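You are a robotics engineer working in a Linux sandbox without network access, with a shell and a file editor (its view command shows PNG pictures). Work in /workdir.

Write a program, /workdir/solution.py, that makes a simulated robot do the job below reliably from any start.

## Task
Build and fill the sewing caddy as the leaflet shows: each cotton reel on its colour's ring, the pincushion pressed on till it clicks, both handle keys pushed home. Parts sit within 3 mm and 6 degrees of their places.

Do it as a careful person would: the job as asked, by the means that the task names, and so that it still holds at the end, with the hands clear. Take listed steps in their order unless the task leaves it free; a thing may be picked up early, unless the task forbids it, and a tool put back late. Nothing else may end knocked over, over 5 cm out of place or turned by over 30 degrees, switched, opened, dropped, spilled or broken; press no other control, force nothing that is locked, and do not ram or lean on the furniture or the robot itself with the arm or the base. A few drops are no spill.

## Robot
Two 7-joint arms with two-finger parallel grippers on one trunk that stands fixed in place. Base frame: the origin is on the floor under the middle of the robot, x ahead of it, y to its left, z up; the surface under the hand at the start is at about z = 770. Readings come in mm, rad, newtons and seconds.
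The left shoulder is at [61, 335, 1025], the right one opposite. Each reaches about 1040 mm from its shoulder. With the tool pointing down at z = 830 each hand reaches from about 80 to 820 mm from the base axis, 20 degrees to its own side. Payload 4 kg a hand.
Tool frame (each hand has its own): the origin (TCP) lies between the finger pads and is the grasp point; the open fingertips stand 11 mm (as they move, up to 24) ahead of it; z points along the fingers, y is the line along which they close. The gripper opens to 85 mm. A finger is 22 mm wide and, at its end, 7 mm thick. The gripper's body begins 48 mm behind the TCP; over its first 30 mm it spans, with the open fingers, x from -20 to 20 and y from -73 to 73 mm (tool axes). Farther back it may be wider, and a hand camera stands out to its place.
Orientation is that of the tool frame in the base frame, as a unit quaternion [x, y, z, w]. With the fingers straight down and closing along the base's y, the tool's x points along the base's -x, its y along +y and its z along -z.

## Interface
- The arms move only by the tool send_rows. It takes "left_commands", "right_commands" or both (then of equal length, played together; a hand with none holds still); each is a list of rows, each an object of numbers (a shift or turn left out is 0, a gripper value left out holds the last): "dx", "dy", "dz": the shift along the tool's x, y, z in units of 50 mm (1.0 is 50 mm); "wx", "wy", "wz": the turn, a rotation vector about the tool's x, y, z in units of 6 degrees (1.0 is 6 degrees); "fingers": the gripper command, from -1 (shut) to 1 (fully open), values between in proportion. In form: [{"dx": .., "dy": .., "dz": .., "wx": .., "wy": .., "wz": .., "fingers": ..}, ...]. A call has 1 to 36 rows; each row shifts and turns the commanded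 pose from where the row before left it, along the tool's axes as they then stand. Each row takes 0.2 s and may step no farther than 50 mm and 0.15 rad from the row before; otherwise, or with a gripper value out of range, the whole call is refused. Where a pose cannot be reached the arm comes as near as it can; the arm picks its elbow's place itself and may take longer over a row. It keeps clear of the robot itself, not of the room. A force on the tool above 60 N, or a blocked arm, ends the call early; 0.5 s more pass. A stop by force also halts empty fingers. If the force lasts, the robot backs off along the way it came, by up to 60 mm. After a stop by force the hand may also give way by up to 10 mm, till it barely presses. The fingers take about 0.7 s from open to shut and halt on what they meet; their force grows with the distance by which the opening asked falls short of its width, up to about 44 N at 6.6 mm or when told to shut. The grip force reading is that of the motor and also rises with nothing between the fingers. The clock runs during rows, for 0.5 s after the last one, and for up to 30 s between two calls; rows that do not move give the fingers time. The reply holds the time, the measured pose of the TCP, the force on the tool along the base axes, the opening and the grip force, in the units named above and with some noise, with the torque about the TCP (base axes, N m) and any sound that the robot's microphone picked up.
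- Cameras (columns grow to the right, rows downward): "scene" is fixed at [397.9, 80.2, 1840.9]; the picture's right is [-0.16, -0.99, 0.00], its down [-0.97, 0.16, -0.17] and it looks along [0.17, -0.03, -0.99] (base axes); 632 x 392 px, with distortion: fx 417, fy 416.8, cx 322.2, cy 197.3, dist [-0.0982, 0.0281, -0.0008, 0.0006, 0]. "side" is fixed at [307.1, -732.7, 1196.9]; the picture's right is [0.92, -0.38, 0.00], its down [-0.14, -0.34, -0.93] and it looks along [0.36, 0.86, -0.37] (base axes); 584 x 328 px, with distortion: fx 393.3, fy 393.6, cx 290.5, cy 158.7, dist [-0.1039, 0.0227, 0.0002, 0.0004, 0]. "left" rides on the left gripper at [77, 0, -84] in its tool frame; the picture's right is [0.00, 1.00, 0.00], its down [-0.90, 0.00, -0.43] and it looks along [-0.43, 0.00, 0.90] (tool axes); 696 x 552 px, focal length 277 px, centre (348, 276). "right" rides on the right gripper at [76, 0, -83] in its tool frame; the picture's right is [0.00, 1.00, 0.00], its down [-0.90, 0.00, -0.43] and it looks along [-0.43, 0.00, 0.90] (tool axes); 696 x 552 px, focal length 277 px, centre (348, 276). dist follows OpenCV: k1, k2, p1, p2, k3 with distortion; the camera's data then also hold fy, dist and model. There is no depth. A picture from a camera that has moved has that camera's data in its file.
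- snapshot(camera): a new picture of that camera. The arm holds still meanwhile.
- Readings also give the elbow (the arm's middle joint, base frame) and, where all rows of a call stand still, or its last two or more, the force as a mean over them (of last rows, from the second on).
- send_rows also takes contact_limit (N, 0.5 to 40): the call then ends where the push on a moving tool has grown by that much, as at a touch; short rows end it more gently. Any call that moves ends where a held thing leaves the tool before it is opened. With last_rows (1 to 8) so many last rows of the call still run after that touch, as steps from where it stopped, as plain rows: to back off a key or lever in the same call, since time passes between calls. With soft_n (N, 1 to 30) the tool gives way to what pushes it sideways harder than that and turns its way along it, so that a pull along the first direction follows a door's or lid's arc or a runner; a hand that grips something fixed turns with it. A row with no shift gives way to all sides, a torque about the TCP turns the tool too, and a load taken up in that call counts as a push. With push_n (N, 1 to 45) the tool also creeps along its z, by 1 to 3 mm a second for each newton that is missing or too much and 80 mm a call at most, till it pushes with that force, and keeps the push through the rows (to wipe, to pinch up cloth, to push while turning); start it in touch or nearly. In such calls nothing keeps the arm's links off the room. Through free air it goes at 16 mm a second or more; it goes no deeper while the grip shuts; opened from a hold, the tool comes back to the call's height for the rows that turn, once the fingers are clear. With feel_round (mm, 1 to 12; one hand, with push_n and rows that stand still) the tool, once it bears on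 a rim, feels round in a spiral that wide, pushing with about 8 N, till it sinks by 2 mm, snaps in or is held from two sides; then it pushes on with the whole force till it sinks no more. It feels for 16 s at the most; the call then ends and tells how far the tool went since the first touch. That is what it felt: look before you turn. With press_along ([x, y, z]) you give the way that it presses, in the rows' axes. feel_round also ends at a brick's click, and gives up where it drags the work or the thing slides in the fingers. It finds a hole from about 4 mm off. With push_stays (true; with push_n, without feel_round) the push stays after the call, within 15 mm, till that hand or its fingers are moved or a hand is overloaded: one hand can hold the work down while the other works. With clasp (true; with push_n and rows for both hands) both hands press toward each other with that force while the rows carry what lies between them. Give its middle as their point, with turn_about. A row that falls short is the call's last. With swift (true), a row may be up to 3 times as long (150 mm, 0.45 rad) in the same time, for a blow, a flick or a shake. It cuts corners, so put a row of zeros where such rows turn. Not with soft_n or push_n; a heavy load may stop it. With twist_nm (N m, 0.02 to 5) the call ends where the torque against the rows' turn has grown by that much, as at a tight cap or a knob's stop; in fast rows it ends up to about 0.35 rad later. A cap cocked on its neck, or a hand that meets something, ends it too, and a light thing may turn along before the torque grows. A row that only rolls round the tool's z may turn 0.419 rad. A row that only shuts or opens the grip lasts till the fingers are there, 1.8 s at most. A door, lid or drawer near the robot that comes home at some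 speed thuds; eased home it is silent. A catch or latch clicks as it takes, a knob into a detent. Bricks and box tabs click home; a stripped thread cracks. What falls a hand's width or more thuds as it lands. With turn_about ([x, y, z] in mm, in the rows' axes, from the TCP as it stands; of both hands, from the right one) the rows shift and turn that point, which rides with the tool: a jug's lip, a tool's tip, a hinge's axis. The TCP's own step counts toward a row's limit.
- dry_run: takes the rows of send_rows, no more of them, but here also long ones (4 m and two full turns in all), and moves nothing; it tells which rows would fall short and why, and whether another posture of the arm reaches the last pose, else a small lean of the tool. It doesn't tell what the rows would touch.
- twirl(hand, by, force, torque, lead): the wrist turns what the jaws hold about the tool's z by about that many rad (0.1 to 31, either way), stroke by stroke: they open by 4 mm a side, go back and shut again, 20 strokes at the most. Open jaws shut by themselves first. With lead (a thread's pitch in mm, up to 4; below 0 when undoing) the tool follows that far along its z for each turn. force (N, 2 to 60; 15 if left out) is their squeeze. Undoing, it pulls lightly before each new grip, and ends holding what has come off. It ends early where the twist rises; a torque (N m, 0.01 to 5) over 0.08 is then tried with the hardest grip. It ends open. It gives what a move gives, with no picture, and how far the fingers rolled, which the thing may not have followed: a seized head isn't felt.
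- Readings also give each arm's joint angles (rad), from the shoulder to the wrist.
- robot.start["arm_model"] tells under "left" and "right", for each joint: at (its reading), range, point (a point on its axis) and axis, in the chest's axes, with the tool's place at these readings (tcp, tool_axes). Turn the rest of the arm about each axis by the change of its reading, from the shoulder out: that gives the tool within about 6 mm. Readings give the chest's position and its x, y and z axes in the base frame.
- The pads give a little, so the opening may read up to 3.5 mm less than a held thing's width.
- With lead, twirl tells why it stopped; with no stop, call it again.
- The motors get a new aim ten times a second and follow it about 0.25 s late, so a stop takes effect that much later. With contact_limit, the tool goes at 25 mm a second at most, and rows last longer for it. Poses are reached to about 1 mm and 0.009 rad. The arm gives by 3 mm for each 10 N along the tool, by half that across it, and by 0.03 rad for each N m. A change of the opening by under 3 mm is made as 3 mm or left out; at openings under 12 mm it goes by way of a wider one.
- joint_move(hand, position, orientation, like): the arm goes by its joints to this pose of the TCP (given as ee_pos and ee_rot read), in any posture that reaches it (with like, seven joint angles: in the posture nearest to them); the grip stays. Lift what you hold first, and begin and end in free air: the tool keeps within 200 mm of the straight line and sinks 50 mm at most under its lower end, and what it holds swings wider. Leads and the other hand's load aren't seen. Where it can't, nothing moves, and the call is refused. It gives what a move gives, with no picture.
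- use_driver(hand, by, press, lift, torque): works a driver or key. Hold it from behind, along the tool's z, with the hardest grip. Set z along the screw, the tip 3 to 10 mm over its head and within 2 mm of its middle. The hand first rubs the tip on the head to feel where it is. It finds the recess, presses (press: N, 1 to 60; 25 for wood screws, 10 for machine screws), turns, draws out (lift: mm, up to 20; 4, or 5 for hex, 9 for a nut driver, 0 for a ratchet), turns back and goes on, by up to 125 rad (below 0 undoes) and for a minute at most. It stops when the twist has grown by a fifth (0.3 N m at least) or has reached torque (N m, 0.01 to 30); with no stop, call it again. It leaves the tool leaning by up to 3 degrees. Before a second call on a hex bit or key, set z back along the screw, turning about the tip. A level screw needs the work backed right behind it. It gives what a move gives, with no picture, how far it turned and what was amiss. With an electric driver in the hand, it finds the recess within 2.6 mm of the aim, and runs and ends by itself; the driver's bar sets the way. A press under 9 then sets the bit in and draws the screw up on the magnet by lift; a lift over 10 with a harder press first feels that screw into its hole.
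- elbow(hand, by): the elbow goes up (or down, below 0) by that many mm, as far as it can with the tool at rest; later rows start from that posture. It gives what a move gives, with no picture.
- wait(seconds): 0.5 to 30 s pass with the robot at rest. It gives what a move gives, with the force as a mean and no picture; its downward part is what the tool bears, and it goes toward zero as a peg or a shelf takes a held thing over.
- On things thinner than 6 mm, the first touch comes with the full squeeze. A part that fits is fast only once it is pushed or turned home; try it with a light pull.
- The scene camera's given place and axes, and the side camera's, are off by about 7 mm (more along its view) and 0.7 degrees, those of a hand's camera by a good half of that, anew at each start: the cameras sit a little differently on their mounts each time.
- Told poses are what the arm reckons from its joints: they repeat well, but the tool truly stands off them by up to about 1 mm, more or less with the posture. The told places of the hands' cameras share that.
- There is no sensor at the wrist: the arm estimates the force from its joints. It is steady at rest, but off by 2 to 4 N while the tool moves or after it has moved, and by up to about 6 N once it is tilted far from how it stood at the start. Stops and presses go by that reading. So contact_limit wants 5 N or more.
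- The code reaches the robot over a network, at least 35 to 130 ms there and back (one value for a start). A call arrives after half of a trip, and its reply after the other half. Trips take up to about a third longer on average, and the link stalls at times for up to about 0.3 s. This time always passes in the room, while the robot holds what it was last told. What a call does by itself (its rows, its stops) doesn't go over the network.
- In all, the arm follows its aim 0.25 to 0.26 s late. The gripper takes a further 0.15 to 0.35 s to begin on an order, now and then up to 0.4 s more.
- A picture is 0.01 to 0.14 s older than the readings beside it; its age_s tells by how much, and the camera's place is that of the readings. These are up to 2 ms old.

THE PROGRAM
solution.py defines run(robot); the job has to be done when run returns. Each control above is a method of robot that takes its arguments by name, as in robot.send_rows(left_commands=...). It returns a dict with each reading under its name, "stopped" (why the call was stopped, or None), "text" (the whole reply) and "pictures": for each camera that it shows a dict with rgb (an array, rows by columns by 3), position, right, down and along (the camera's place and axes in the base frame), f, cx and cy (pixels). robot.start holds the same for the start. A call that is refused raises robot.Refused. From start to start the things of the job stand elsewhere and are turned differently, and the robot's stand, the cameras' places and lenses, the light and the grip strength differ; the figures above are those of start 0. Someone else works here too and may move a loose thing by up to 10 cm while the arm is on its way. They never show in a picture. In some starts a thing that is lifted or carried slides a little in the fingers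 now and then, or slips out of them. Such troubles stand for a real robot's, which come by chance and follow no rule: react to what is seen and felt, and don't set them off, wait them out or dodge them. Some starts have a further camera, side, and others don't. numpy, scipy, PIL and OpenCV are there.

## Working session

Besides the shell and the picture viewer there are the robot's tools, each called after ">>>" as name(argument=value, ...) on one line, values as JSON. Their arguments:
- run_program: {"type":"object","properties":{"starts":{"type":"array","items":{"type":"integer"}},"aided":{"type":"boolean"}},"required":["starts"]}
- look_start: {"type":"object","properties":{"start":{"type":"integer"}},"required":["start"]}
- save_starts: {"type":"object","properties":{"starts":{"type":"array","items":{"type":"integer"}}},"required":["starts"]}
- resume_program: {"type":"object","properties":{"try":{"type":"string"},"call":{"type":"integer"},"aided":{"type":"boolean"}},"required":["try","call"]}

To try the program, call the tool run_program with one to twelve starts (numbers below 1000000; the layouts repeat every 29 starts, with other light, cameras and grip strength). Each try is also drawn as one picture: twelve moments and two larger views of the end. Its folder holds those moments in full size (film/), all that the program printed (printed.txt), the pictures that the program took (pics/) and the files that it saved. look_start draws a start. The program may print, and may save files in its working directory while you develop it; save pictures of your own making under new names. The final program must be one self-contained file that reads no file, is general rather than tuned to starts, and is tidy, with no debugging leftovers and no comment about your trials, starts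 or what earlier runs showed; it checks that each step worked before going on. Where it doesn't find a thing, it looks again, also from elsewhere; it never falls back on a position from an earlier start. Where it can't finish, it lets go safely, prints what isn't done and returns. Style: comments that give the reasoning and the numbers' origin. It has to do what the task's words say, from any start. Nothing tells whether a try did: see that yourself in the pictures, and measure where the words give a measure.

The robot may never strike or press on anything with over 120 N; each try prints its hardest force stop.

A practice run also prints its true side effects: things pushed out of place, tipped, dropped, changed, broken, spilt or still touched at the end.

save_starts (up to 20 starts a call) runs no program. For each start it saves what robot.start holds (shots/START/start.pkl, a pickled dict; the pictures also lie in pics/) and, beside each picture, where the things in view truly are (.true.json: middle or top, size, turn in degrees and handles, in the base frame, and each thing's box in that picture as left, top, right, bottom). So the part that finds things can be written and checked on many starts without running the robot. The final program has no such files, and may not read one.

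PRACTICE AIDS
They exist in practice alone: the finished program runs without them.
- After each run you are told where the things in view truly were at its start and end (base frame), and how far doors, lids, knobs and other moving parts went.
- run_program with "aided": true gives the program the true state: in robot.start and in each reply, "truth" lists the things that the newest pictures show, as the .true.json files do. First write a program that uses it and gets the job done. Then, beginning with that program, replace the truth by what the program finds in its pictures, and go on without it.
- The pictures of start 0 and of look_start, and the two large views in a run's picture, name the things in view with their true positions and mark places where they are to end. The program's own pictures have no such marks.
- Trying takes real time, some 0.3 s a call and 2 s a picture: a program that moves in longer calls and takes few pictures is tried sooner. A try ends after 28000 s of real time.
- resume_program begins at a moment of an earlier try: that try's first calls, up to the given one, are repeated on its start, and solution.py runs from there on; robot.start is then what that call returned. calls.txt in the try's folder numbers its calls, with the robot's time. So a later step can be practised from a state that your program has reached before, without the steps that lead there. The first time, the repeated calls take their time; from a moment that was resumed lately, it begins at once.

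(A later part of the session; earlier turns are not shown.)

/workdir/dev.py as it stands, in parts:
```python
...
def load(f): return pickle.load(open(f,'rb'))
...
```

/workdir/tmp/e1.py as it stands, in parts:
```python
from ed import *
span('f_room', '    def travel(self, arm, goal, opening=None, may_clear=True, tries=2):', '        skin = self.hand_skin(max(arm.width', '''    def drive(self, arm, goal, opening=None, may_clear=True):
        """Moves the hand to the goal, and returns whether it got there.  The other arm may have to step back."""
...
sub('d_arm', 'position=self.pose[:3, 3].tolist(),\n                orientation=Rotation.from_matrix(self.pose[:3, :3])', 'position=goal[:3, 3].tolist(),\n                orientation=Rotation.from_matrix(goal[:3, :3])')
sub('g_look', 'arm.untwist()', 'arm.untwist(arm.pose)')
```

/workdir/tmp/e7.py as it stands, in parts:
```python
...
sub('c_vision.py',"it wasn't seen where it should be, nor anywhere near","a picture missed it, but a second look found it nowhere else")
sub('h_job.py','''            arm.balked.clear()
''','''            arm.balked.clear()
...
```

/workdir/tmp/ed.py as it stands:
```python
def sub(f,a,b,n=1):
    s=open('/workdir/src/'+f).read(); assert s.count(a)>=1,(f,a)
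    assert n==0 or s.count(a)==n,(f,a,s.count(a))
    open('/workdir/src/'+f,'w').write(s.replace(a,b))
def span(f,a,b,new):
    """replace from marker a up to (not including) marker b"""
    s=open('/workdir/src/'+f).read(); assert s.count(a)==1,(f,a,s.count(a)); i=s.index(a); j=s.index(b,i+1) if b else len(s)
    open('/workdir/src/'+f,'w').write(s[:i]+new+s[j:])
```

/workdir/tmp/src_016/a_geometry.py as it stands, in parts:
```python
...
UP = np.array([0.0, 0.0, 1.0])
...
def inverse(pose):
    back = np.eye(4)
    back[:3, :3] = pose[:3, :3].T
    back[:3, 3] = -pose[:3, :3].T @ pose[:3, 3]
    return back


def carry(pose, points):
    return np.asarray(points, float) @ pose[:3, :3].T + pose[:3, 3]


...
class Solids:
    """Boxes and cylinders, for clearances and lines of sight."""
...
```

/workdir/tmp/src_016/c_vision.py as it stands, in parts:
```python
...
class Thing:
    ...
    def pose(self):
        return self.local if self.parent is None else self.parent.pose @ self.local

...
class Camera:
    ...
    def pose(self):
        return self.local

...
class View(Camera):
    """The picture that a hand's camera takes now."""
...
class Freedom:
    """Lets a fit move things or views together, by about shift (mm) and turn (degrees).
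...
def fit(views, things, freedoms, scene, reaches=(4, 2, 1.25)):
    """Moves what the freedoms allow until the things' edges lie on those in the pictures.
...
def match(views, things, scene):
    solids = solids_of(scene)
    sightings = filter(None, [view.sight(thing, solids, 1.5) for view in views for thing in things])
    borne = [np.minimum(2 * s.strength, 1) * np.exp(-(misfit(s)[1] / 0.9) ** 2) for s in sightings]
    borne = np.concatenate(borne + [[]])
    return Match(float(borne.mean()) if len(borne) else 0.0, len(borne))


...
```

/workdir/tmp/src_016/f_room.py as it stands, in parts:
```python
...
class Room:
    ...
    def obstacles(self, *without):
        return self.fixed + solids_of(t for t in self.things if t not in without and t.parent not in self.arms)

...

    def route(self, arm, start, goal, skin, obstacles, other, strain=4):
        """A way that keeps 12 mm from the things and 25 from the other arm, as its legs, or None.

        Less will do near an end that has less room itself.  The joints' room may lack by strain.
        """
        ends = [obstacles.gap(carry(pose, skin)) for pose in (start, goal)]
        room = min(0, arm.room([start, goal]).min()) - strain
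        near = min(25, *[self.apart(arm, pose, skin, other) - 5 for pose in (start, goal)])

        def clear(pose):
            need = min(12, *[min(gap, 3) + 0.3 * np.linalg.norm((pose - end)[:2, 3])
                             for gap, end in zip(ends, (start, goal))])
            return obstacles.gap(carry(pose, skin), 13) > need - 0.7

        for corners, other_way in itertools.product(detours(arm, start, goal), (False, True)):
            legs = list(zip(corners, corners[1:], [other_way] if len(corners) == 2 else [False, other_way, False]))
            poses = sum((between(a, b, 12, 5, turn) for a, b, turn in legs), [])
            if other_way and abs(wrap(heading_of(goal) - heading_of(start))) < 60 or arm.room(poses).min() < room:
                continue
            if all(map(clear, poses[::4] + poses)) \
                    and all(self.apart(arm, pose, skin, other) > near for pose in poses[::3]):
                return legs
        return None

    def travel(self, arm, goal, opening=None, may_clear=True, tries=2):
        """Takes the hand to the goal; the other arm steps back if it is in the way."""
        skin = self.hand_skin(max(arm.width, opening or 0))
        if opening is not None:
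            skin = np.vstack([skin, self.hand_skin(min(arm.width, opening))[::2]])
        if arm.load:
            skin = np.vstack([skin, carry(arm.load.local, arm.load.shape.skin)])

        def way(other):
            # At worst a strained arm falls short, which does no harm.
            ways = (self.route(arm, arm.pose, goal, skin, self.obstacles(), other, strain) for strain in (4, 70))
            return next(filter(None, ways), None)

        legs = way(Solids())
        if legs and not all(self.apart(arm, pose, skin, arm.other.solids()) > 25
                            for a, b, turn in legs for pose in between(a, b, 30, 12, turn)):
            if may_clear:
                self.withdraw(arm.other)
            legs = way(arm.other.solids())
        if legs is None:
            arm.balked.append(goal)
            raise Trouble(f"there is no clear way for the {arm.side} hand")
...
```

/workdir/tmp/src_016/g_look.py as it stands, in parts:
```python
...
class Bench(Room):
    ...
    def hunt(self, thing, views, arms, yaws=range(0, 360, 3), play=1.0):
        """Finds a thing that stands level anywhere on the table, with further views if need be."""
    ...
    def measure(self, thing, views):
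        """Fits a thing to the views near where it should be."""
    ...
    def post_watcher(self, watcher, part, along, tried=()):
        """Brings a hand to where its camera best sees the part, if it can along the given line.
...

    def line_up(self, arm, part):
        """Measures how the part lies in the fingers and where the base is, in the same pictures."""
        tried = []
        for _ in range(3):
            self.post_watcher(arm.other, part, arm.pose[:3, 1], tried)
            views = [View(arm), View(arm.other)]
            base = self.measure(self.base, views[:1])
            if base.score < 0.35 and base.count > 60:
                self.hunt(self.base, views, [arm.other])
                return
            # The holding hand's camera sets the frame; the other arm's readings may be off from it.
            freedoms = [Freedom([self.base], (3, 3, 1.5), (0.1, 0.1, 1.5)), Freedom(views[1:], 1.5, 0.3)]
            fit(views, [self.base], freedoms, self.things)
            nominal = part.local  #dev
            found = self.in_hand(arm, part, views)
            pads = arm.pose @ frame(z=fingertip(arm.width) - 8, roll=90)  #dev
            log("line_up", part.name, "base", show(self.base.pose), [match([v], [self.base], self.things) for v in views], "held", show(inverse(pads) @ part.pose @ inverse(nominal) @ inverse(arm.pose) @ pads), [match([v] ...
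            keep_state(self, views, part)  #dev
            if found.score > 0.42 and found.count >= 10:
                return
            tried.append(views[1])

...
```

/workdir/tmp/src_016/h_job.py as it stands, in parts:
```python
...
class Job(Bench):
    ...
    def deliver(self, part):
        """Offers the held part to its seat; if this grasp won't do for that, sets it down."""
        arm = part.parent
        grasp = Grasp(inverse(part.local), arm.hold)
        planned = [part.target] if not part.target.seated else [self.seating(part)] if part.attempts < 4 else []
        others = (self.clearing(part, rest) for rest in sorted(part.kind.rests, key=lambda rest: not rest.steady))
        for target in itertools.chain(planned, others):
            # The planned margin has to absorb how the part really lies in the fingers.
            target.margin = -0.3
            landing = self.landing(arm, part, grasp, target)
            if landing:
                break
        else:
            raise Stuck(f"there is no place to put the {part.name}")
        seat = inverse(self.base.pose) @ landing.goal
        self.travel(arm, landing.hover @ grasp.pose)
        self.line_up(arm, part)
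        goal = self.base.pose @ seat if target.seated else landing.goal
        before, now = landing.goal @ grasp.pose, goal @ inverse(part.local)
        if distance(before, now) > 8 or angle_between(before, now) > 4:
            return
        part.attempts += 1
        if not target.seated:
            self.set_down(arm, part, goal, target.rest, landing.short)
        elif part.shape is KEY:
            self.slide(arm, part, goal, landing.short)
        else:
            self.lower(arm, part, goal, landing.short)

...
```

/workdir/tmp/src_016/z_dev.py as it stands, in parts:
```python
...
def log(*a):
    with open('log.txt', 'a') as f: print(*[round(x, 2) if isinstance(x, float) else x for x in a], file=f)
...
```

```bash
cd /workdir && W=200 ./L 16 54 'upright|TROUBLE|CAUGHT' | tail -22; echo; W=200 ./L 16 49 'ribbon|TROUBLE|hunt base|CAUGHT|line_up' | awk '{print substr($0,1,150)}' | head -50
```

```text
541:===== upright
542:plan upright left tilt 30 w 12 cost 2.1 head -14 
546:review upright 0.68/127 (-69.04 84.78 -19.65 | 0.89 -0.42 -0.41)
551:review upright 0.62/67 (-68.98 84.71 -19.67 | 0.95 -0.39 -0.42)
555:GRIP upright 12.0 [0.37 0.13 0.45]
564:line_up upright base (645.28 65.85 806.68 | 102.77 0.01 0.15) [0.81/294, 0.81/357] held (1.33 -1.18 0.53 | 0.01 0.03 0.03) [0.46/63, 0.90/86]
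568:DOWN upright 1 [ 0.37  0.57 24.01] short 0
570:CAUGHT [ 0.44  0.47 23.91]
572:TROUBLE the upright missed its seat call 383
576:line_up upright base (645.00 65.50 806.46 | 102.75 0.06 0.28) [0.80/308, 0.82/350] held (0.07 -0.25 -0.12 | 0.04 -0.09 -0.10) [0.55/63, 0.87/87]
580:DOWN upright 2 [0.54 0.68 1.57] short 0
582:PRESSED upright 9 1.47 [-1.8  1.7  8. ]
587:CHECK upright [0.41/71, 0.82/139] (0.18 -0.02 -0.33 | -0.05 0.17 0.06)
588:===== upright
589:plan upright left tilt 10 w 12 cost 0.2 head -15 
593:review upright 0.46/61 (-9.28 84.82 -19.32 | 0.35 -0.21 -0.27)
597:review upright 0.72/106 (-9.32 84.60 -19.30 | 0.61 -0.18 -0.22)
601:GRIP upright 12.0 [-0.51  0.3   0.96]
607:line_up upright base (645.73 65.65 806.64 | 102.76 -0.03 0.12) [0.86/344, 0.91/244] held (-0.51 0.51 -0.12 | -0.07 -0.03 0.20) [0.71/117, 0.70/124]
613:DOWN upright 1 [-0.13  0.44 -0.52] short 0
615:PRESSED upright 9 -0.72 [-0.8  0.8  8.7]
620:CHECK upright [0.81/170, 0.68/91] (-0.27 0.26 -0.25 | 0.38 0.02 -0.00)

7:hunt base 0.88/673 (574.30 62.99 805.13 | 143.16 0.11 -0.08)
66:line_up divider base (571.06 63.97 806.13 | 143.47 0.11 0.16) [0.78/421, 0.90/538] held (0.08 0.18 -0.54 | -0.01 -0.62 -1.55) [0.71/35, 0.80/79]
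101:line_up divider base (570.69 64.08 806.53 | 143.45 0.09 0.10) [0.79/421, 0.92/409] held (0.43 -1.48 -0.08 | 1.27 0.26 0.32) [0.86/35, 0.71/101]
115:===== ribbon spool
116:plan ribbon spool right tilt 10 w 44.4 cost 2.1 head 51 
120:review ribbon spool 0.86/50 (72.08 -95.00 -0.07 | 146.48 0.00 -0.00)
124:review ribbon spool 0.03/82 (70.71 -96.55 -0.06 | 146.48 0.00 -0.00)
125:TROUBLE the ribbon spool isn't where it was call 86
135:   spot ribbon spool 0.67/205 13.9 gap -0.6 0  None (548.80 -280.19 805.19 | 7.72 -0.01 0.02)
136:   spot ribbon spool 0.67/206 13.2 gap -1.0 0 lean None (548.96 -280.07 804.97 | 10.51 -0.62 0.43)
137:   spot ribbon spool 0.67/206 13.3 gap -1.0 0 lean None (548.96 -280.05 804.96 | 9.07 -0.60 0.52)
138:   spot ribbon spool 0.67/206 13.3 gap -1.0 0 lean None (548.96 -280.07 804.96 | 9.08 -0.58 0.44)
139:   spot ribbon spool 0.66/253 13.5 gap -0.6 1 lean None (548.66 -280.37 805.50 | 26.65 -88.89 23.71)
140:SPOT ribbon spool 13.9 0.67/205 (548.80 -280.19 805.19 | 7.72 -0.01 0.02) 0 None
141:plan ribbon spool right tilt 10 w 44.4 cost 2.0 head -12 
144:review ribbon spool 0.88/50 (548.71 -279.96 793.12 | -10.09 0.00 0.02)
147:review ribbon spool 0.69/67 (548.45 -280.05 793.05 | -9.89 -0.01 0.02)
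151:GRIP ribbon spool 43.9 [ 0.05  0.23 -0.3 ]
159:line_up ribbon spool base (570.74 64.79 805.67 | 143.33 -0.05 0.09) [0.86/412, 0.81/609] held (0.31 -0.58 -0.03 | 0.37 -0.00 -0.01) [0.67/76, 0.64
163:DOWN ribbon spool 1 [-0.77  0.41  6.92] short 8
168:CHECK ribbon spool [0.62/63, 0.73/81] (0.32 0.26 -0.14 | -0.00 0.32 0.06)
192:line_up thimble base (570.33 63.90 806.48 | 143.45 0.24 -0.02) [0.86/389, 0.84/624] held (-0.04 -0.57 -0.27 | 0.02 0.01 0.02) [0.79/30, 0.79/25]
228:line_up pincushion base (570.58 63.74 806.29 | 143.42 0.10 -0.12) [0.82/258, 0.88/620] held (0.80 -1.49 -0.37 | 0.77 -0.01 -0.09) [0.50/81, 0.58/4
263:line_up pin base (570.63 64.43 805.41 | 143.42 0.09 0.08) [0.85/482, 0.92/418] held (0.53 -0.95 -0.12 | 0.23 -0.02 -0.12) [0.50/30, 0.80/34]
299:line_up pin base (570.73 64.67 805.49 | 143.35 0.04 0.15) [0.86/538, 0.91/476] held (-0.16 1.53 -0.17 | 0.08 -0.04 -0.23) [0.54/34, 0.86/36]
332:line_up pin base (570.64 64.72 805.58 | 143.40 0.06 0.13) [0.89/581, 0.89/542] held (0.36 -0.31 -0.10 | 0.28 -0.02 -0.12) [0.54/32, 0.85/34]
368:line_up pin base (570.75 64.73 805.74 | 143.46 -0.00 0.06) [0.88/592, 0.79/668] held (-1.20 1.82 -0.13 | -0.80 -0.01 -0.05) [0.62/30, 0.64/42]
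400:line_up pin base (570.74 64.96 805.61 | 143.36 -0.01 0.10) [0.87/522, 0.79/661] held (-4.65 30.03 0.04 | 0.55 0.03 0.19) [0.67/27, 0.76/34]
405:line_up pin base (570.70 64.86 805.50 | 143.44 -0.05 0.09) [0.88/584, 0.80/666] held (0.92 -18.70 -0.25 | -1.93 -0.01 -0.03) [0.77/36, 0.75/48]
409:line_up pin base (570.82 64.87 805.69 | 143.34 -0.06 -0.01) [0.87/561, 0.79/665] held (-0.28 0.45 -0.02 | -0.18 0.02 0.16) [0.77/36, 0.57/47]
443:line_up reel base (570.82 64.70 805.51 | 143.29 0.02 0.09) [0.83/484, 0.92/455] held (0.29 -0.57 0.02 | -0.06 -0.01 -0.05) [0.69/79, 0.85/59]
473:line_up reel base (570.44 64.64 805.10 | 143.38 0.03 0.17) [0.84/477, 0.91/414] held (0.39 -0.59 0.04 | 0.52 0.01 0.04) [0.70/81, 0.83/64]
503:line_up reel base (570.78 64.78 805.32 | 143.38 0.05 0.08) [0.87/473, 0.89/388] held (0.74 -0.84 0.06 | 0.79 0.05 0.29) [0.72/79, 0.89/73]
534:line_up reel base (569.99 66.58 805.29 | 142.88 0.00 0.14) [0.87/428, 0.86/344] held (-3.95 16.34 -0.58 | 0.23 -0.42 -2.40) [0.75/78, 0.90/82]
540:line_up reel base (569.49 67.30 805.23 | 142.51 0.02 0.17) [0.85/459, 0.80/490] held (-0.19 0.36 0.09 | -0.36 -0.24 -1.26) [0.74/80, 0.72/52]
571:line_up reel base (569.36 67.50 805.18 | 142.51 -0.11 0.01) [0.84/390, 0.82/452] held (-0.32 -0.94 -0.05 | 0.39 -0.03 -0.14) [0.74/75, 0.83/47]
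606:line_up upright base (569.23 66.44 806.41 | 142.64 -0.01 -0.00) [0.63/155, 0.73/387] held (0.62 -1.07 -0.20 | 0.22 0.01 -0.01) [0.54/81, 0.81/143]
639:line_up upright base (569.88 66.83 806.38 | 142.58 -0.01 0.02) [0.86/331, 0.82/215] held (0.23 -0.17 -0.17 | -0.36 0.11 0.12) [0.61/117, 0.81/105]
673:line_up handle bar base (569.31 66.51 805.93 | 142.64 0.17 -0.04) [0.81/155, 0.88/348] held (0.04 -0.59 -0.15 | -0.05 0.05 -0.26) [0.68/58, 0.73/2
706:line_up key base (569.17 66.36 806.21 | 142.53 -0.07 -0.04) [0.77/147, 0.83/402] held (-0.02 0.27 -0.10 | -1.04 0.01 -0.00) [0.68/64, 0.71/45]
762:line_up key base (568.29 62.46 807.10 | 142.38 -0.06 0.10) [0.77/27, 0.69/202] held (-0.35 0.87 -0.25 | 0.33 0.05 -0.07) [0.79/64, 0.74/45]
788:hunt base 0.60/977 (569.69 66.82 805.32 | 142.47 -0.03 -0.06)
```

```bash
cd /workdir/tmp && sed -i "s/'f_room'/'f_room.py'/; s/'d_arm'/'d_arm.py'/; s/'g_look'/'g_look.py'/" e1.py && python3 e1.py; cd ..; grep -n "tries\|untwist" src/*.py;  ./R 16 49 522 548; ./R 16 49 755 800
```

```text
src/d_arm.py:96:    def untwist(self, goal):
src/d_arm.py:100:        self.noted = [], {"untwist": 1}  #dev
src/f_room.py:171:            arm.untwist(goal)
src/g_look.py:125:                arm.untwist(arm.pose)
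 view 102 right
review reel rack 0.94/94 (611.72 -254.14 792.64 | -99.28 -0.10 -0.06)
review reel 0.74/85 (-36.02 35.27 -0.03 | 110.04 0.07 -0.03)
 . 349 r 3 c10 [ 650.3 -224.6 853. ] err [0.3 0. 1.2] 0.46 F [1.5 0.5 1. ] w 40.4 0.0 room 93 elb 45 q [ 0.4 0.8 0.3 1.4 -0.3 0.8 0.2] t 542.6 977 
 . 350 r 1 c8 [ 649.4 -224.4 847.3] err [-0.6 0.2 -0.5] 0.27 F [1.4 0.8 2.7] w 40.4 0.0 room 92 elb 45 q [ 0.3 0.8 0.3 1.4 -0.3 0.8 0.2] t 543.4 978 
 . 351 r 1 [ 649.2 -224.3 847.6] F [1.1 1.3 3. ] w 28.8 29.8 room 92 elb 45 q [ 0.3 0.8 0.3 1.4 -0.3 0.8 0.2] t 544.6 979 
GRIP reel 28.8 [-0.76 0.35 -0.21]
 . 352 r 5 [ 649.7 -224.7 872.5] err [ 0.5 -0.4 -0.1] 0.00 F [ 1.5 1.5 -1. ] w 28.3 29.7 room 105 elb 45 q [ 0.4 0.7 0.3 1.4 -0.3 0.9 0.2] t 546.1 983 
 . 353 r 16 [503.9 52.8 936.4] err [ 2.7 -1.7 0.5] 0.86 F [ 2.7 -4.7 1.3] w 28.3 30.0 room 94 elb 42 q [ 0.9 0.6 0.3 1.4 -0.2 1. -0.2] t 550.0 996 
 view 103 right
 view 104 left
 slid? 0.26/149 -1.2 0.83/160 16.7 (-3.73 15.81 -0.09 | 1.12 -0.33 -2.08)
line_up reel base (569.99 66.58 805.29 | 142.88 0.00 0.14) [0.87/428, 0.86/344] held (-3.95 16.34 -0.58 | 0.23 -0.42 -2.40) [0.75/78, 0.90/82]
 . 356 r 2 [500.3 58.8 952.1] err [-1.3 2.2 -0.7] 0.90 F [ 0.6 0.4 -0.4] w 28.3 29.7 room 94 elb 36 q [ 0.9 0.6 0.3 1.4 -0.2 1. -0.2] t 552.8 1011 
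 . 357 l 5 [467.8 184.2 933.1] err [-0.2 0.4 0. ] 0.13 F [ 0.6 -0.3 -2.4] w 50.4 0.0 room 17 elb 29 q [-0.3 0.4 -0.2 2.1 -1. 0.9 2.3] t 554.5 1014 
 view 105 right
 view 106 left
 slid? 0.69/132 11.3 0.73/132 12.3 (-0.19 -0.25 0.43 | -0.32 -0.11 -0.59)
line_up reel base (569.49 67.30 805.23 | 142.51 0.02 0.17) [0.85/459, 0.80/490] held (-0.19 0.36 0.09 | -0.36 -0.24 -1.26) [0.74/80, 0.72/52]
 . 360 r 1 c8 [501.2 57. 946.1] err [-0.3 -0.4 0. ] 0.35 F [ 0.7 1.8 -0.8] w 28.3 29.7 room 95 elb 37 q [ 0.9 0.6 0.3 1.4 -0.2 1. -0.2] t 557.8 1023 
 . 361 r 1 c8 [501.4 57.4 941.4] err [-0.1 -0. -0.7] 0.28 F [0.4 0.8 1.8] w 28.3 30.1 room 96 elb 36 q [ 0.9 0.6 0.3 1.4 -0.2 1. -0.2] t 558.5 1024 
 . 362 r 20 c6 [502. 57. 878.1] err [ 0.5 -0.4 1.5] 0.34 F [ 0. -0.3 4.3] w 28.3 30.1 room 99 elb 37 q [ 0.9 0.7 0.3 1.5 -0.2 0.8 -0.1] t 563.1 1030 
DOWN reel 1 [ 0.68 -0.43 0.51] short 0
 . 363 r 4 {'push_n': 9} [502.4 57. 878. ] F [-0.3 -1. 8.1] w 28.3 29.4 room 98 elb 37 q [ 0.9 0.7 0.3 1.5 -0.2 0.8 -0.1] t 564.5 1033 
PRESSED reel 9 0.42 [-0.3 -1. 8.1]
 . 364 r 1 [502.2 56.8 877.9] F [-0.1 0. 1.9] w 35.5 0.0 room 98 elb 36 q [ 0.9 0.7 0.3 1.5 -0.2 0.8 -0.1] t 566.0 1037 
 . 365 r 3 [502. 56.7 890.1] err [-0.2 -0.1 -4. ] 0.00 F [-0.9 0.9 -1.2] w 35.5 0.1 room 104 elb 36 q [ 0.9 0.7 0.3 1.4 -0.2 0.9 -0.2] t 567.2 1038 
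 . 507 r 12 [ 457.7 -429.3 1040.5] err [-2.6 0.8 0.5] 0.39 F [2.2 0.4 1.7] w 36.8 0.1 room 65 elb 87 q [ 0.5 0.3 1. 1.6 -0.3 1.3 0.3] t 787.5 1415 
 . 508 r 0 {'elbow': 87} [ 457.9 -428.8 1040.6] F [1.4 1.1 0.9] w 36.8 0.1 room 65 elb 25 q [ 0. 0.3 0.4 1.6 -0.1 1.3 0.1] t 789.5 1417 
 . 509 l 29 [ 397.9 -177.1 823.1] err [-0.2 -0.4 0.6] 0.26 F [ 1.1 -1.5 -2.1] w 16.1 29.3 room 104 elb 15 q [ 0.9 0.9 -0.1 1.3 0.1 0.9 0. ] t 795.9 1423 
 . 510 r 20 [ 355.9 -346.1 962. ] err [0. 0.1 0.1] 0.25 F [ 1.8 2.9 -1.1] w 36.8 0.2 room 63 elb 76 q [-0.4 0.5 0.6 2.2 -0.9 1.5 -0.3] t 800.6 1432 
 . 511 r 0 {'elbow': 76} [ 356.1 -346.2 962. ] F [ 0.6 1.9 -1.9] w 36.8 0.0 room 63 elb 22 q [-0.7 0.4 0.2 2.1 -0.8 1.4 -0.4] t 802.2 1434 
 view 143 left
 view 144 right
line_up key base (568.29 62.46 807.10 | 142.38 -0.06 0.10) [0.77/27, 0.69/202] held (-0.35 0.87 -0.25 | 0.33 0.05 -0.07) [0.79/64, 0.74/45]
 . 514 l 2 c8 [ 398.1 -177. 806.5] err [-0.3 -0.2 0.1] 0.16 F [ 0.8 1.1 -2.6] w 16.1 30.1 room 108 elb 16 q [ 0.9 0.9 -0.1 1.3 0.1 0.9 0. ] t 804.6 1441 
 . 515 l 9 c5 [ 398.2 -177.5 797.1] err [-0.2 -0.7 2.7] 0.16 F [-0.6 1.7 1.5] w 16.1 29.8 room 105 elb 16 q [ 0.9 0.9 -0.1 1.3 0.1 0.9 0. ] t 806.9 1445 
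 . 516 l 1 [ 398.2 -177.1 795.5] F [-0.7 0. 0.2] w 22.8 0.0 room 104 elb 17 q [ 0.9 0.9 -0.1 1.3 0.1 0.8 0. ] t 808.1 1446 
 . 517 l 4 [ 398.5 -177.1 821.5] err [ 0.3 0. -0.6] 0.00 F [ 0. 1.1 -2.9] w 22.8 0.0 room 105 elb 16 q [ 0.9 0.9 -0.1 1.3 0.1 0.9 0. ] t 809.4 1447 
plan key right tilt 10 w 16 cost 6.3 head 120 
 . 518 l 21 [ 457.9 430.8 1037.6] err [-2.2 0.9 -2.4] 0.31 F [ 0.4 -0.1 -1.3] w 22.8 0.1 room 65 elb 32 q [ 0.1 0.3 0.5 1.6 -0.1 1.3 0.2] t 814.6 1451 
 . 519 r 36 [ 438.6 -253.7 885.7] err [-2.3 -1.8 2.2] 6.32 F [-1.3 0.9 2. ] w 25.6 0.1 room 47 elb 113 q [-0.4 0.5 -0.7 1.9 0.3 0.9 1.6] t 822.4 1456 
 . 520 r 2 [ 440.9 -251.5 883.2] F [-0.5 0.5 0.4] w 25.6 0.1 room 34 elb 124 q [-0.5 0.6 -0.8 1.9 0.3 0.9 1.7] t 823.4 1456 
 . 521 r 0 {'elbow': 124} [ 440.8 -251.3 883.1] F [0.1 1.6 0.6] w 25.6 0.1 room 34 elb 15 q [ 0. 0.5 -0.1 1.9 -0.2 0.9 2.1] t 825.5 1458 
 view 145 right
review key 0.88/80 (400.29 -179.76 769.97 | -59.85 0.01 -0.00)
 . 523 r 4 [ 400.5 -181. 822.8] err [-0.6 0.1 0.2] 0.09 F [ 1.1 -0.2 0.6] w 25.6 0.0 room 44 elb 23 q [ 0.2 0.5 -0.1 2. -0.2 0.6 2. ] t 827.0 1460 
 view 146 right
review key 0.62/92 (399.94 -179.90 769.85 | -59.79 -0.00 0.00)
 . 525 r 3 c10 [ 400.5 -181.8 802.2] err [-0.2 -0.6 -0.1] 0.21 F [-0.1 1.1 2.6] w 25.6 0.1 room 40 elb 25 q [ 0.2 0.6 -0.1 2.1 -0.2 0.6 2. ] t 828.5 1462 
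 . 526 r 1 c8 [ 401.6 -181. 798.2] err [ 0.9 0.2 -0.1] 0.38 F [0.1 0.4 1.3] w 25.6 0.2 room 42 elb 25 q [ 0.2 0.6 -0.1 2.1 -0.2 0.6 2. ] t 829.2 1463 
 . 527 r 1 c8 [ 399.9 -181.5 798.1] err [-0.8 -0.3 -0.2] 0.33 F [0.6 0. 1.2] w 25.6 0.1 room 39 elb 27 q [ 0.2 0.6 -0.1 2.1 -0.2 0.6 2. ] t 830.0 1464 
 . 528 r 1 c8 [ 401.8 -180.4 799.7] err [1.1 0.8 1.4] 0.21 F [-0.2 -0.8 0.6] w 25.6 0.0 room 40 elb 26 q [ 0.2 0.6 -0.1 2.1 -0.2 0.6 2. ] t 830.7 1465 
 . 529 r 1 [ 401.4 -181.6 798.6] F [ 0.3 -0.4 0. ] w 16.1 29.6 room 40 elb 27 q [ 0.2 0.6 -0.1 2.1 -0.2 0.6 2. ] t 831.9 1467 
GRIP key 16.1 [ 0.68 -0.36 0.25]
 . 530 r 5 [ 400.9 -180.4 823.5] err [-0.5 1.2 -0.1] 0.00 F [ 0.6 0.7 -0.4] w 16.1 29.9 room 44 elb 25 q [ 0.2 0.5 -0.1 2. -0.2 0.6 2. ] t 833.4 1469 
 . 531 r 27 [505. 112.1 955.7] err [ 0.9 -0.2 -0.2] 0.20 F [0.6 1. 0. ] w 16.1 29.0 room 53 elb 62 q [ 1.1 0.9 0.5 0.9 -0.2 1.4 -1.3] t 839.5 1476 
 . 532 l 16 [442.7 219.7 980.6] err [ 0.3 -0.7 0.8] 0.56 F [ 1.6 -0.2 -1.6] w 22.8 0.1 room 36 elb 15 q [-0. 0.2 0.3 2.2 -1.1 0.9 2.2] t 843.6 1481 
 view 147 right
 view 148 left
hunt base 0.60/977 (569.69 66.82 805.32 | 142.47 -0.03 -0.06)
 . 535 r 2 c8 [503.8 116.9 946.9] err [ 0.3 -0.6 -0.2] 0.20 F [0.4 1.1 1. ] w 16.1 30.0 room 55 elb 63 q [ 1.1 0.9 0.5 0.9 -0.2 1.4 -1.3] t 850.5 1495 
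 . 536 r 1 c8 [502.3 118.2 942.7] err [-1.2 0.7 -0.4] 0.10 F [1.5 1.3 1.5] w 16.1 29.4 room 56 elb 63 q [ 1.1 0.9 0.5 0.9 -0.2 1.4 -1.3] t 851.3 1496 
 . 537 r 1 c8 [504.2 116.5 942.7] err [ 0.7 -1. -0.4] 0.11 F [0.6 1.8 1.6] w 16.1 29.9 room 56 elb 63 q [ 1.1 0.9 0.5 0.9 -0.2 1.4 -1.3] t 852.0 1497 
 . 538 r 1 c8 [503.3 118.1 944.1] err [-0.2 0.6 1. ] 0.44 F [1. 0.7 1.4] w 16.1 29.5 room 55 elb 62 q [ 1.1 0.9 0.5 0.9 -0.2 1.4 -1.3] t 852.8 1497 
 . 539 r 9 c6 [503.9 118. 939.9] err [0.4 0.5 2.8] 0.20 F [ 0.7 -0.1 6.1] w 16.1 29.8 room 57 elb 63 q [ 1.1 0.9 0.5 0.9 -0.2 1.4 -1.3] t 855.2 1502 
 . 540 r 1 c8 [502.7 118.3 940. ] err [ 0.8 -0.4 -0.1] 0.31 F [2.9 0. 5.4] w 16.1 30.0 room 57 elb 64 q [ 1.1 0.9 0.5 0.9 -0.2 1.4 -1.3] t 855.9 1505 
 . 541 r 1 c8 [502.4 118.8 940. ] err [ 0.5 0.1 -0.1] 0.19 F [ 2.2 -0.1 5.4] w 16.1 29.8 room 57 elb 62 q [ 1.1 0.9 0.5 0.9 -0.2 1.4 -1.3] t 856.7 1508 
 . 542 r 9 c7 [491.4 126.5 940.3] err [-0.2 -0.1 0.2] 0.10 F [ 2.9 -1.2 4. ] w 16.1 29.8 room 57 elb 63 q [ 1.1 0.9 0.5 0.9 -0.2 1.4 -1.4] t 859.1 1515 
SLID 1 level -0.02 [-11.85 0.21 0.18] short 12 [ 2.9 -1.2 4. ]
 . 543 r 1 [491.2 126.5 940.3] F [ 1.8 0. -0.3] w 22.8 0.1 room 57 elb 63 q [ 1.1 0.9 0.5 0.9 -0.2 1.4 -1.4] t 860.6 1518 
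 . 544 r 3 [490.6 127.3 960.7] err [-0.6 0.8 -3.4] 0.00 F [ 1.4 0.5 -0.8] w 22.8 0.1 room 51 elb 60 q [ 1.1 0.9 0.5 0.9 -0.2 1.4 -1.4] t 861.8 1519 
 view 149 left
```

```bash
cd /workdir && cat > t17.py <<'EOF'
import re,glob
rows=[]
for f in sorted(glob.glob('runs/01[4-9]_*/log.txt')):
    relay=False
    for n,l in enumerate(open(f),1):
        if l.startswith('plan'): relay='RELAY' in l
        m=re.match(r'line_up (.*?) base \((.*?)\) \[([\d.]+)/(\d+), ([\d.]+)/(\d+)\]',l)
        if m: rows.append((int(m[4]),float(m[3]),int(m[6]),m[1],relay,f[5:-8],n))
rows.sort()
print(len(rows))
for r in [r for r in rows if not r[4]][:10]: print(r)
print()
for r in [r for r in rows if r[4]][:40:3]: print(r)
EOF
python3 t17.py
```

```text
471
(16, 0.85, 55, 'divider', False, '015_start42', 172)
(45, 0.79, 234, 'upright', False, '015_start42', 2009)
(58, 0.91, 471, 'upright', False, '016_start43', 565)
(60, 0.79, 362, 'upright', False, '015_start43', 924)
(75, 0.9, 617, 'reel', False, '015_start2', 666)
(81, 0.74, 332, 'key', False, '016_start51', 676)
(86, 0.86, 385, 'key', False, '016_start50', 728)
(98, 0.82, 464, 'upright', False, '015_start2', 893)
(107, 0.71, 608, 'reel', False, '015_start1', 646)
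(116, 0.9, 418, 'key', False, '016_start43', 692)

(0, 0.0, 725, 'divider', True, '015_start2', 91)
(7, 0.97, 278, 'key', True, '016_start55', 769)
(32, 0.92, 356, 'divider', True, '015_start43', 98)
(49, 0.69, 260, 'key', True, '015_start41', 1699)
(85, 0.73, 503, 'divider', True, '015_start44', 99)
(89, 0.64, 313, 'key', True, '015_start42', 2449)
(92, 0.62, 378, 'key', True, '015_start42', 2742)
(92, 0.64, 377, 'key', True, '015_start42', 2651)
(94, 0.62, 314, 'key', True, '015_start42', 2816)
(94, 0.63, 377, 'key', True, '015_start42', 2696)
(94, 0.64, 376, 'key', True, '015_start42', 2787)
(95, 0.62, 378, 'key', True, '015_start42', 2539)
(110, 0.68, 377, 'key', True, '015_start42', 2495)
(137, 0.73, 255, 'pincushion', True, '015_start41', 449)
```

```bash
cd /workdir/tmp && cat > e2.py <<'EOF'
from ed import *
span('g_look.py', '    def line_up(self, arm, part):', '            nominal = part.local  #dev', '''    def register(self, views):
        """Fits the base to the first view, which sets the frame; the other arm's readings may be off from it."""
        found = self.measure(self.base, views[:1])
        if found.score < 0.35 and found.count > 60:
            self.hunt(self.base, views, [views[1].arm])
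        freedoms = [Freedom([self.base], (3, 3, 1.5), (0.1, 0.1, 1.5)), Freedom(views[1:], 1.5, 0.3)]
        fit(views, [self.base], freedoms, self.things)

    def line_up(self, arm, part, seated):
        """Measures how the part lies in the fingers; over its seat, also the base in the same pictures."""
        tried = []
        for _ in range(3):
            self.post_watcher(arm.other, part, arm.pose[:3, 1], tried)
            views = [View(arm), View(arm.other)]
            if seated:
                self.register(views)
''')
sub('h_job.py', 'self.line_up(arm, part)', 'self.line_up(arm, part, target.seated)')
span('f_room.py', '        if arm.load:\n            skin = np.vstack([skin, carry(arm.load.local', '        legs = way(Solids())', '''        wishes = [(skin, 4), (skin, 70)]    # at worst a strained arm falls short, which does no harm
        if arm.load:
            # A load may slide down in the fingers, so it gets more room below where that can be had.
            sagged = carry(inverse(arm.pose), arm.load.skin()[::2] - 9 * UP)
            skin = np.vstack([skin, carry(arm.load.local, arm.load.shape.skin)])
            wishes = [(np.vstack([skin, sagged]), 4), (skin, 4), (skin, 70)]

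        def way(other):
            ways = (self.route(arm, arm.pose, goal, points, self.obstacles(), other, strain) for points, strain in wishes)
            return next(filter(None, ways), None)

''')
EOF
python3 e2.py; cd ..; sed -n 119,175p src/f_room.py; cat build.sh
```

```text
    def drive(self, arm, goal, opening=None, may_clear=True):
        """Moves the hand to the goal, and returns whether it got there.  The other arm may have to step back."""
        skin = self.hand_skin(max(arm.width, opening or 0))
        if opening is not None:
            skin = np.vstack([skin, self.hand_skin(min(arm.width, opening))[::2]])
        wishes = [(skin, 4), (skin, 70)]    # at worst a strained arm falls short, which does no harm
        if arm.load:
            # A load may slide down in the fingers, so it gets more room below where that can be had.
            sagged = carry(inverse(arm.pose), arm.load.skin()[::2] - 9 * UP)
            skin = np.vstack([skin, carry(arm.load.local, arm.load.shape.skin)])
            wishes = [(np.vstack([skin, sagged]), 4), (skin, 4), (skin, 70)]

        def way(other):
            ways = (self.route(arm, arm.pose, goal, points, self.obstacles(), other, strain) for points, strain in wishes)
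            return next(filter(None, ways), None)

        legs = way(Solids())
        if legs and not all(self.apart(arm, pose, skin, arm.other.solids()) > 25
                            for a, b, turn in legs for pose in between(a, b, 30, 12, turn)):
            if may_clear:
                self.withdraw(arm.other)
            legs = way(arm.other.solids())
        if legs is None:
            arm.balked.append(goal)
            raise Trouble(f"there is no clear way for the {arm.side} hand")
        poses = []
        for a, b, other_way in legs:
            if distance(a, b) > 1 or angle_between(a, b) > 0.2:
                # A row that stands still keeps the arm from cutting the corner.
                poses += between(a, b, 30 if arm.load else 45, 8, other_way) + [b]
        stopped = arm.follow(poses or [goal], opening)
        if stopped and stopped != OUT_OF_REACH:
            raise Trouble(f"the {arm.side} hand was stopped on its way: {stopped}")
        arm.raise_elbow()
        return distance(arm.pose, goal) < 6 and angle_between(arm.pose, goal) < 3

    def travel(self, arm, goal, opening=None, may_clear=True):
        """Takes the hand to the goal, with a fresh start if it falls short or rolls over on the way."""
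        if self.drive(arm, goal, opening, may_clear) and (arm.load or not arm.twisted()):
            return
        if may_clear:
            self.withdraw(arm.other)
        if arm.twisted():
            self.withdraw(arm)
        if not self.drive(arm, goal, opening, may_clear):
            arm.balked.append(goal)
            raise Trouble(f"the {arm.side} hand fell short of where it was to go")

    def withdraw(self, arm):
        """Draws the arm back to its own side, above everything on the table."""
        goal = tool(12 * arm.outward, 0, arm.shoulder * [1, 1, 0] + (400, 100 * arm.outward, TABLE + 270))
        if distance(arm.pose, goal) > 20 and not self.drive(arm, goal, may_clear=False):
            arm.move(shifted(arm.pose, (goal - arm.pose)[2, 3] * UP), step=30)
        # A move by the joints may sink by 50 mm, and the tallest part is 157 mm high.
        if (arm.twisted() or distance(arm.pose, goal) > 20) and arm.pose[2, 3] > TABLE + 220:
            arm.untwist(goal)

#!/bin/bash
cd /workdir
if [ "$1" = final ]; then cat src/[a-y]_*.py | grep -v '#dev$' > solution.py; else cat src/[a-z]_*.py > solution.py; fi
python -m pyflakes solution.py 2>/dev/null; python -c "import ast;ast.parse(open('solution.py').read())"; wc -l solution.py
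```

```bash
cd /workdir/tmp && cat > e3.py <<'EOF'
from ed import *
span('f_room.py', '        wishes = [(skin, 4), (skin, 70)]', '        legs = way(Solids())', '''        if arm.load:
            skin = np.vstack([skin, carry(arm.load.local, arm.load.shape.skin)])

        def way(other):
            # A load may slide down in the fingers, so it gets spare room where that can be had.
            # At worst a strained arm falls short, which does no harm.
            wishes = [(4, 9)] * bool(arm.load) + [(4, 0), (70, 0)]
            ways = (self.route(arm, arm.pose, goal, skin, self.obstacles(), other, *wish) for wish in wishes)
            return next(filter(None, ways), None)

''')
sub('f_room.py', 'obstacles, other, strain=4):', 'obstacles, other, strain=4, spare=0):')
sub('f_room.py', '''A way that keeps 12 mm from the things and 25 from the other arm, as its legs, or None.''', '''A way that keeps 12 mm and the spare from the things and 25 from the other arm, as legs, or None.''')
sub('f_room.py', '''            need = min(12, *[min(gap, 3) + 0.3 * np.linalg.norm((pose - end)[:2, 3])
                             for gap, end in zip(ends, (start, goal))])
            return obstacles.gap(carry(pose, skin), 13) > need - 0.7''', '''            need = min(12 + spare, *[min(gap, 3 + spare) + 0.3 * np.linalg.norm((pose - end)[:2, 3])
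                                     for gap, end in zip(ends, (start, goal))])
            return obstacles.gap(carry(pose, skin), 13 + spare) > need - 0.7''')
EOF
python3 e3.py; cd ..; grep -n "def gap" -A22 src/a_geometry.py; ./build.sh && echo "DROP.update({'divider':.4,'ribbon spool':.6,'thimble':.6,'pincushion':.6,'pin':.25,'reel':.25,'upright':.4,'handle bar':.5,'key':.5})" >> solution.py
```

```text
119:    def gap(self, points, most=40.0):
120-        """The least distance of the points from the solids (below 0 inside), up to most."""
121-        centres, axes = self.poses[:, :3, 3], self.poses[:, :3, :3]
122-        extents = np.einsum("nij,nj->ni", np.abs(axes), self.halves) + most
123-        near = np.all((centres + extents > points.min(0)) & (centres - extents < points.max(0)), 1)
124-        least = most
125-        for i in np.flatnonzero(near):
126-            out = np.abs((points - centres[i]) @ axes[i])
127-            if self.rounds[i]:
128-                out[:, 0], out[:, 1] = np.hypot(out[:, 0], out[:, 1]), 0
129-            out -= self.halves[i]
130-            worst = np.maximum(np.maximum(out[:, 0], out[:, 1]), out[:, 2])
131-            if worst.min() < 0:
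132-                least = min(least, worst.min())
133-            elif worst.min() < least:
134-                least = min(least, np.linalg.norm(np.maximum(out[worst < least], 0), axis=1).min())
135-        return float(least)
136-
137-    def hide(self, eye, points, grow=-0.3):
138-        """Which points the solids hide from the eye; shrunk a little, none hides its own edges."""
139-        hidden = np.zeros(len(points), bool)
140-        rays = points - eye
141-        lengths = np.linalg.norm(rays, axis=1)
2108 solution.py
```

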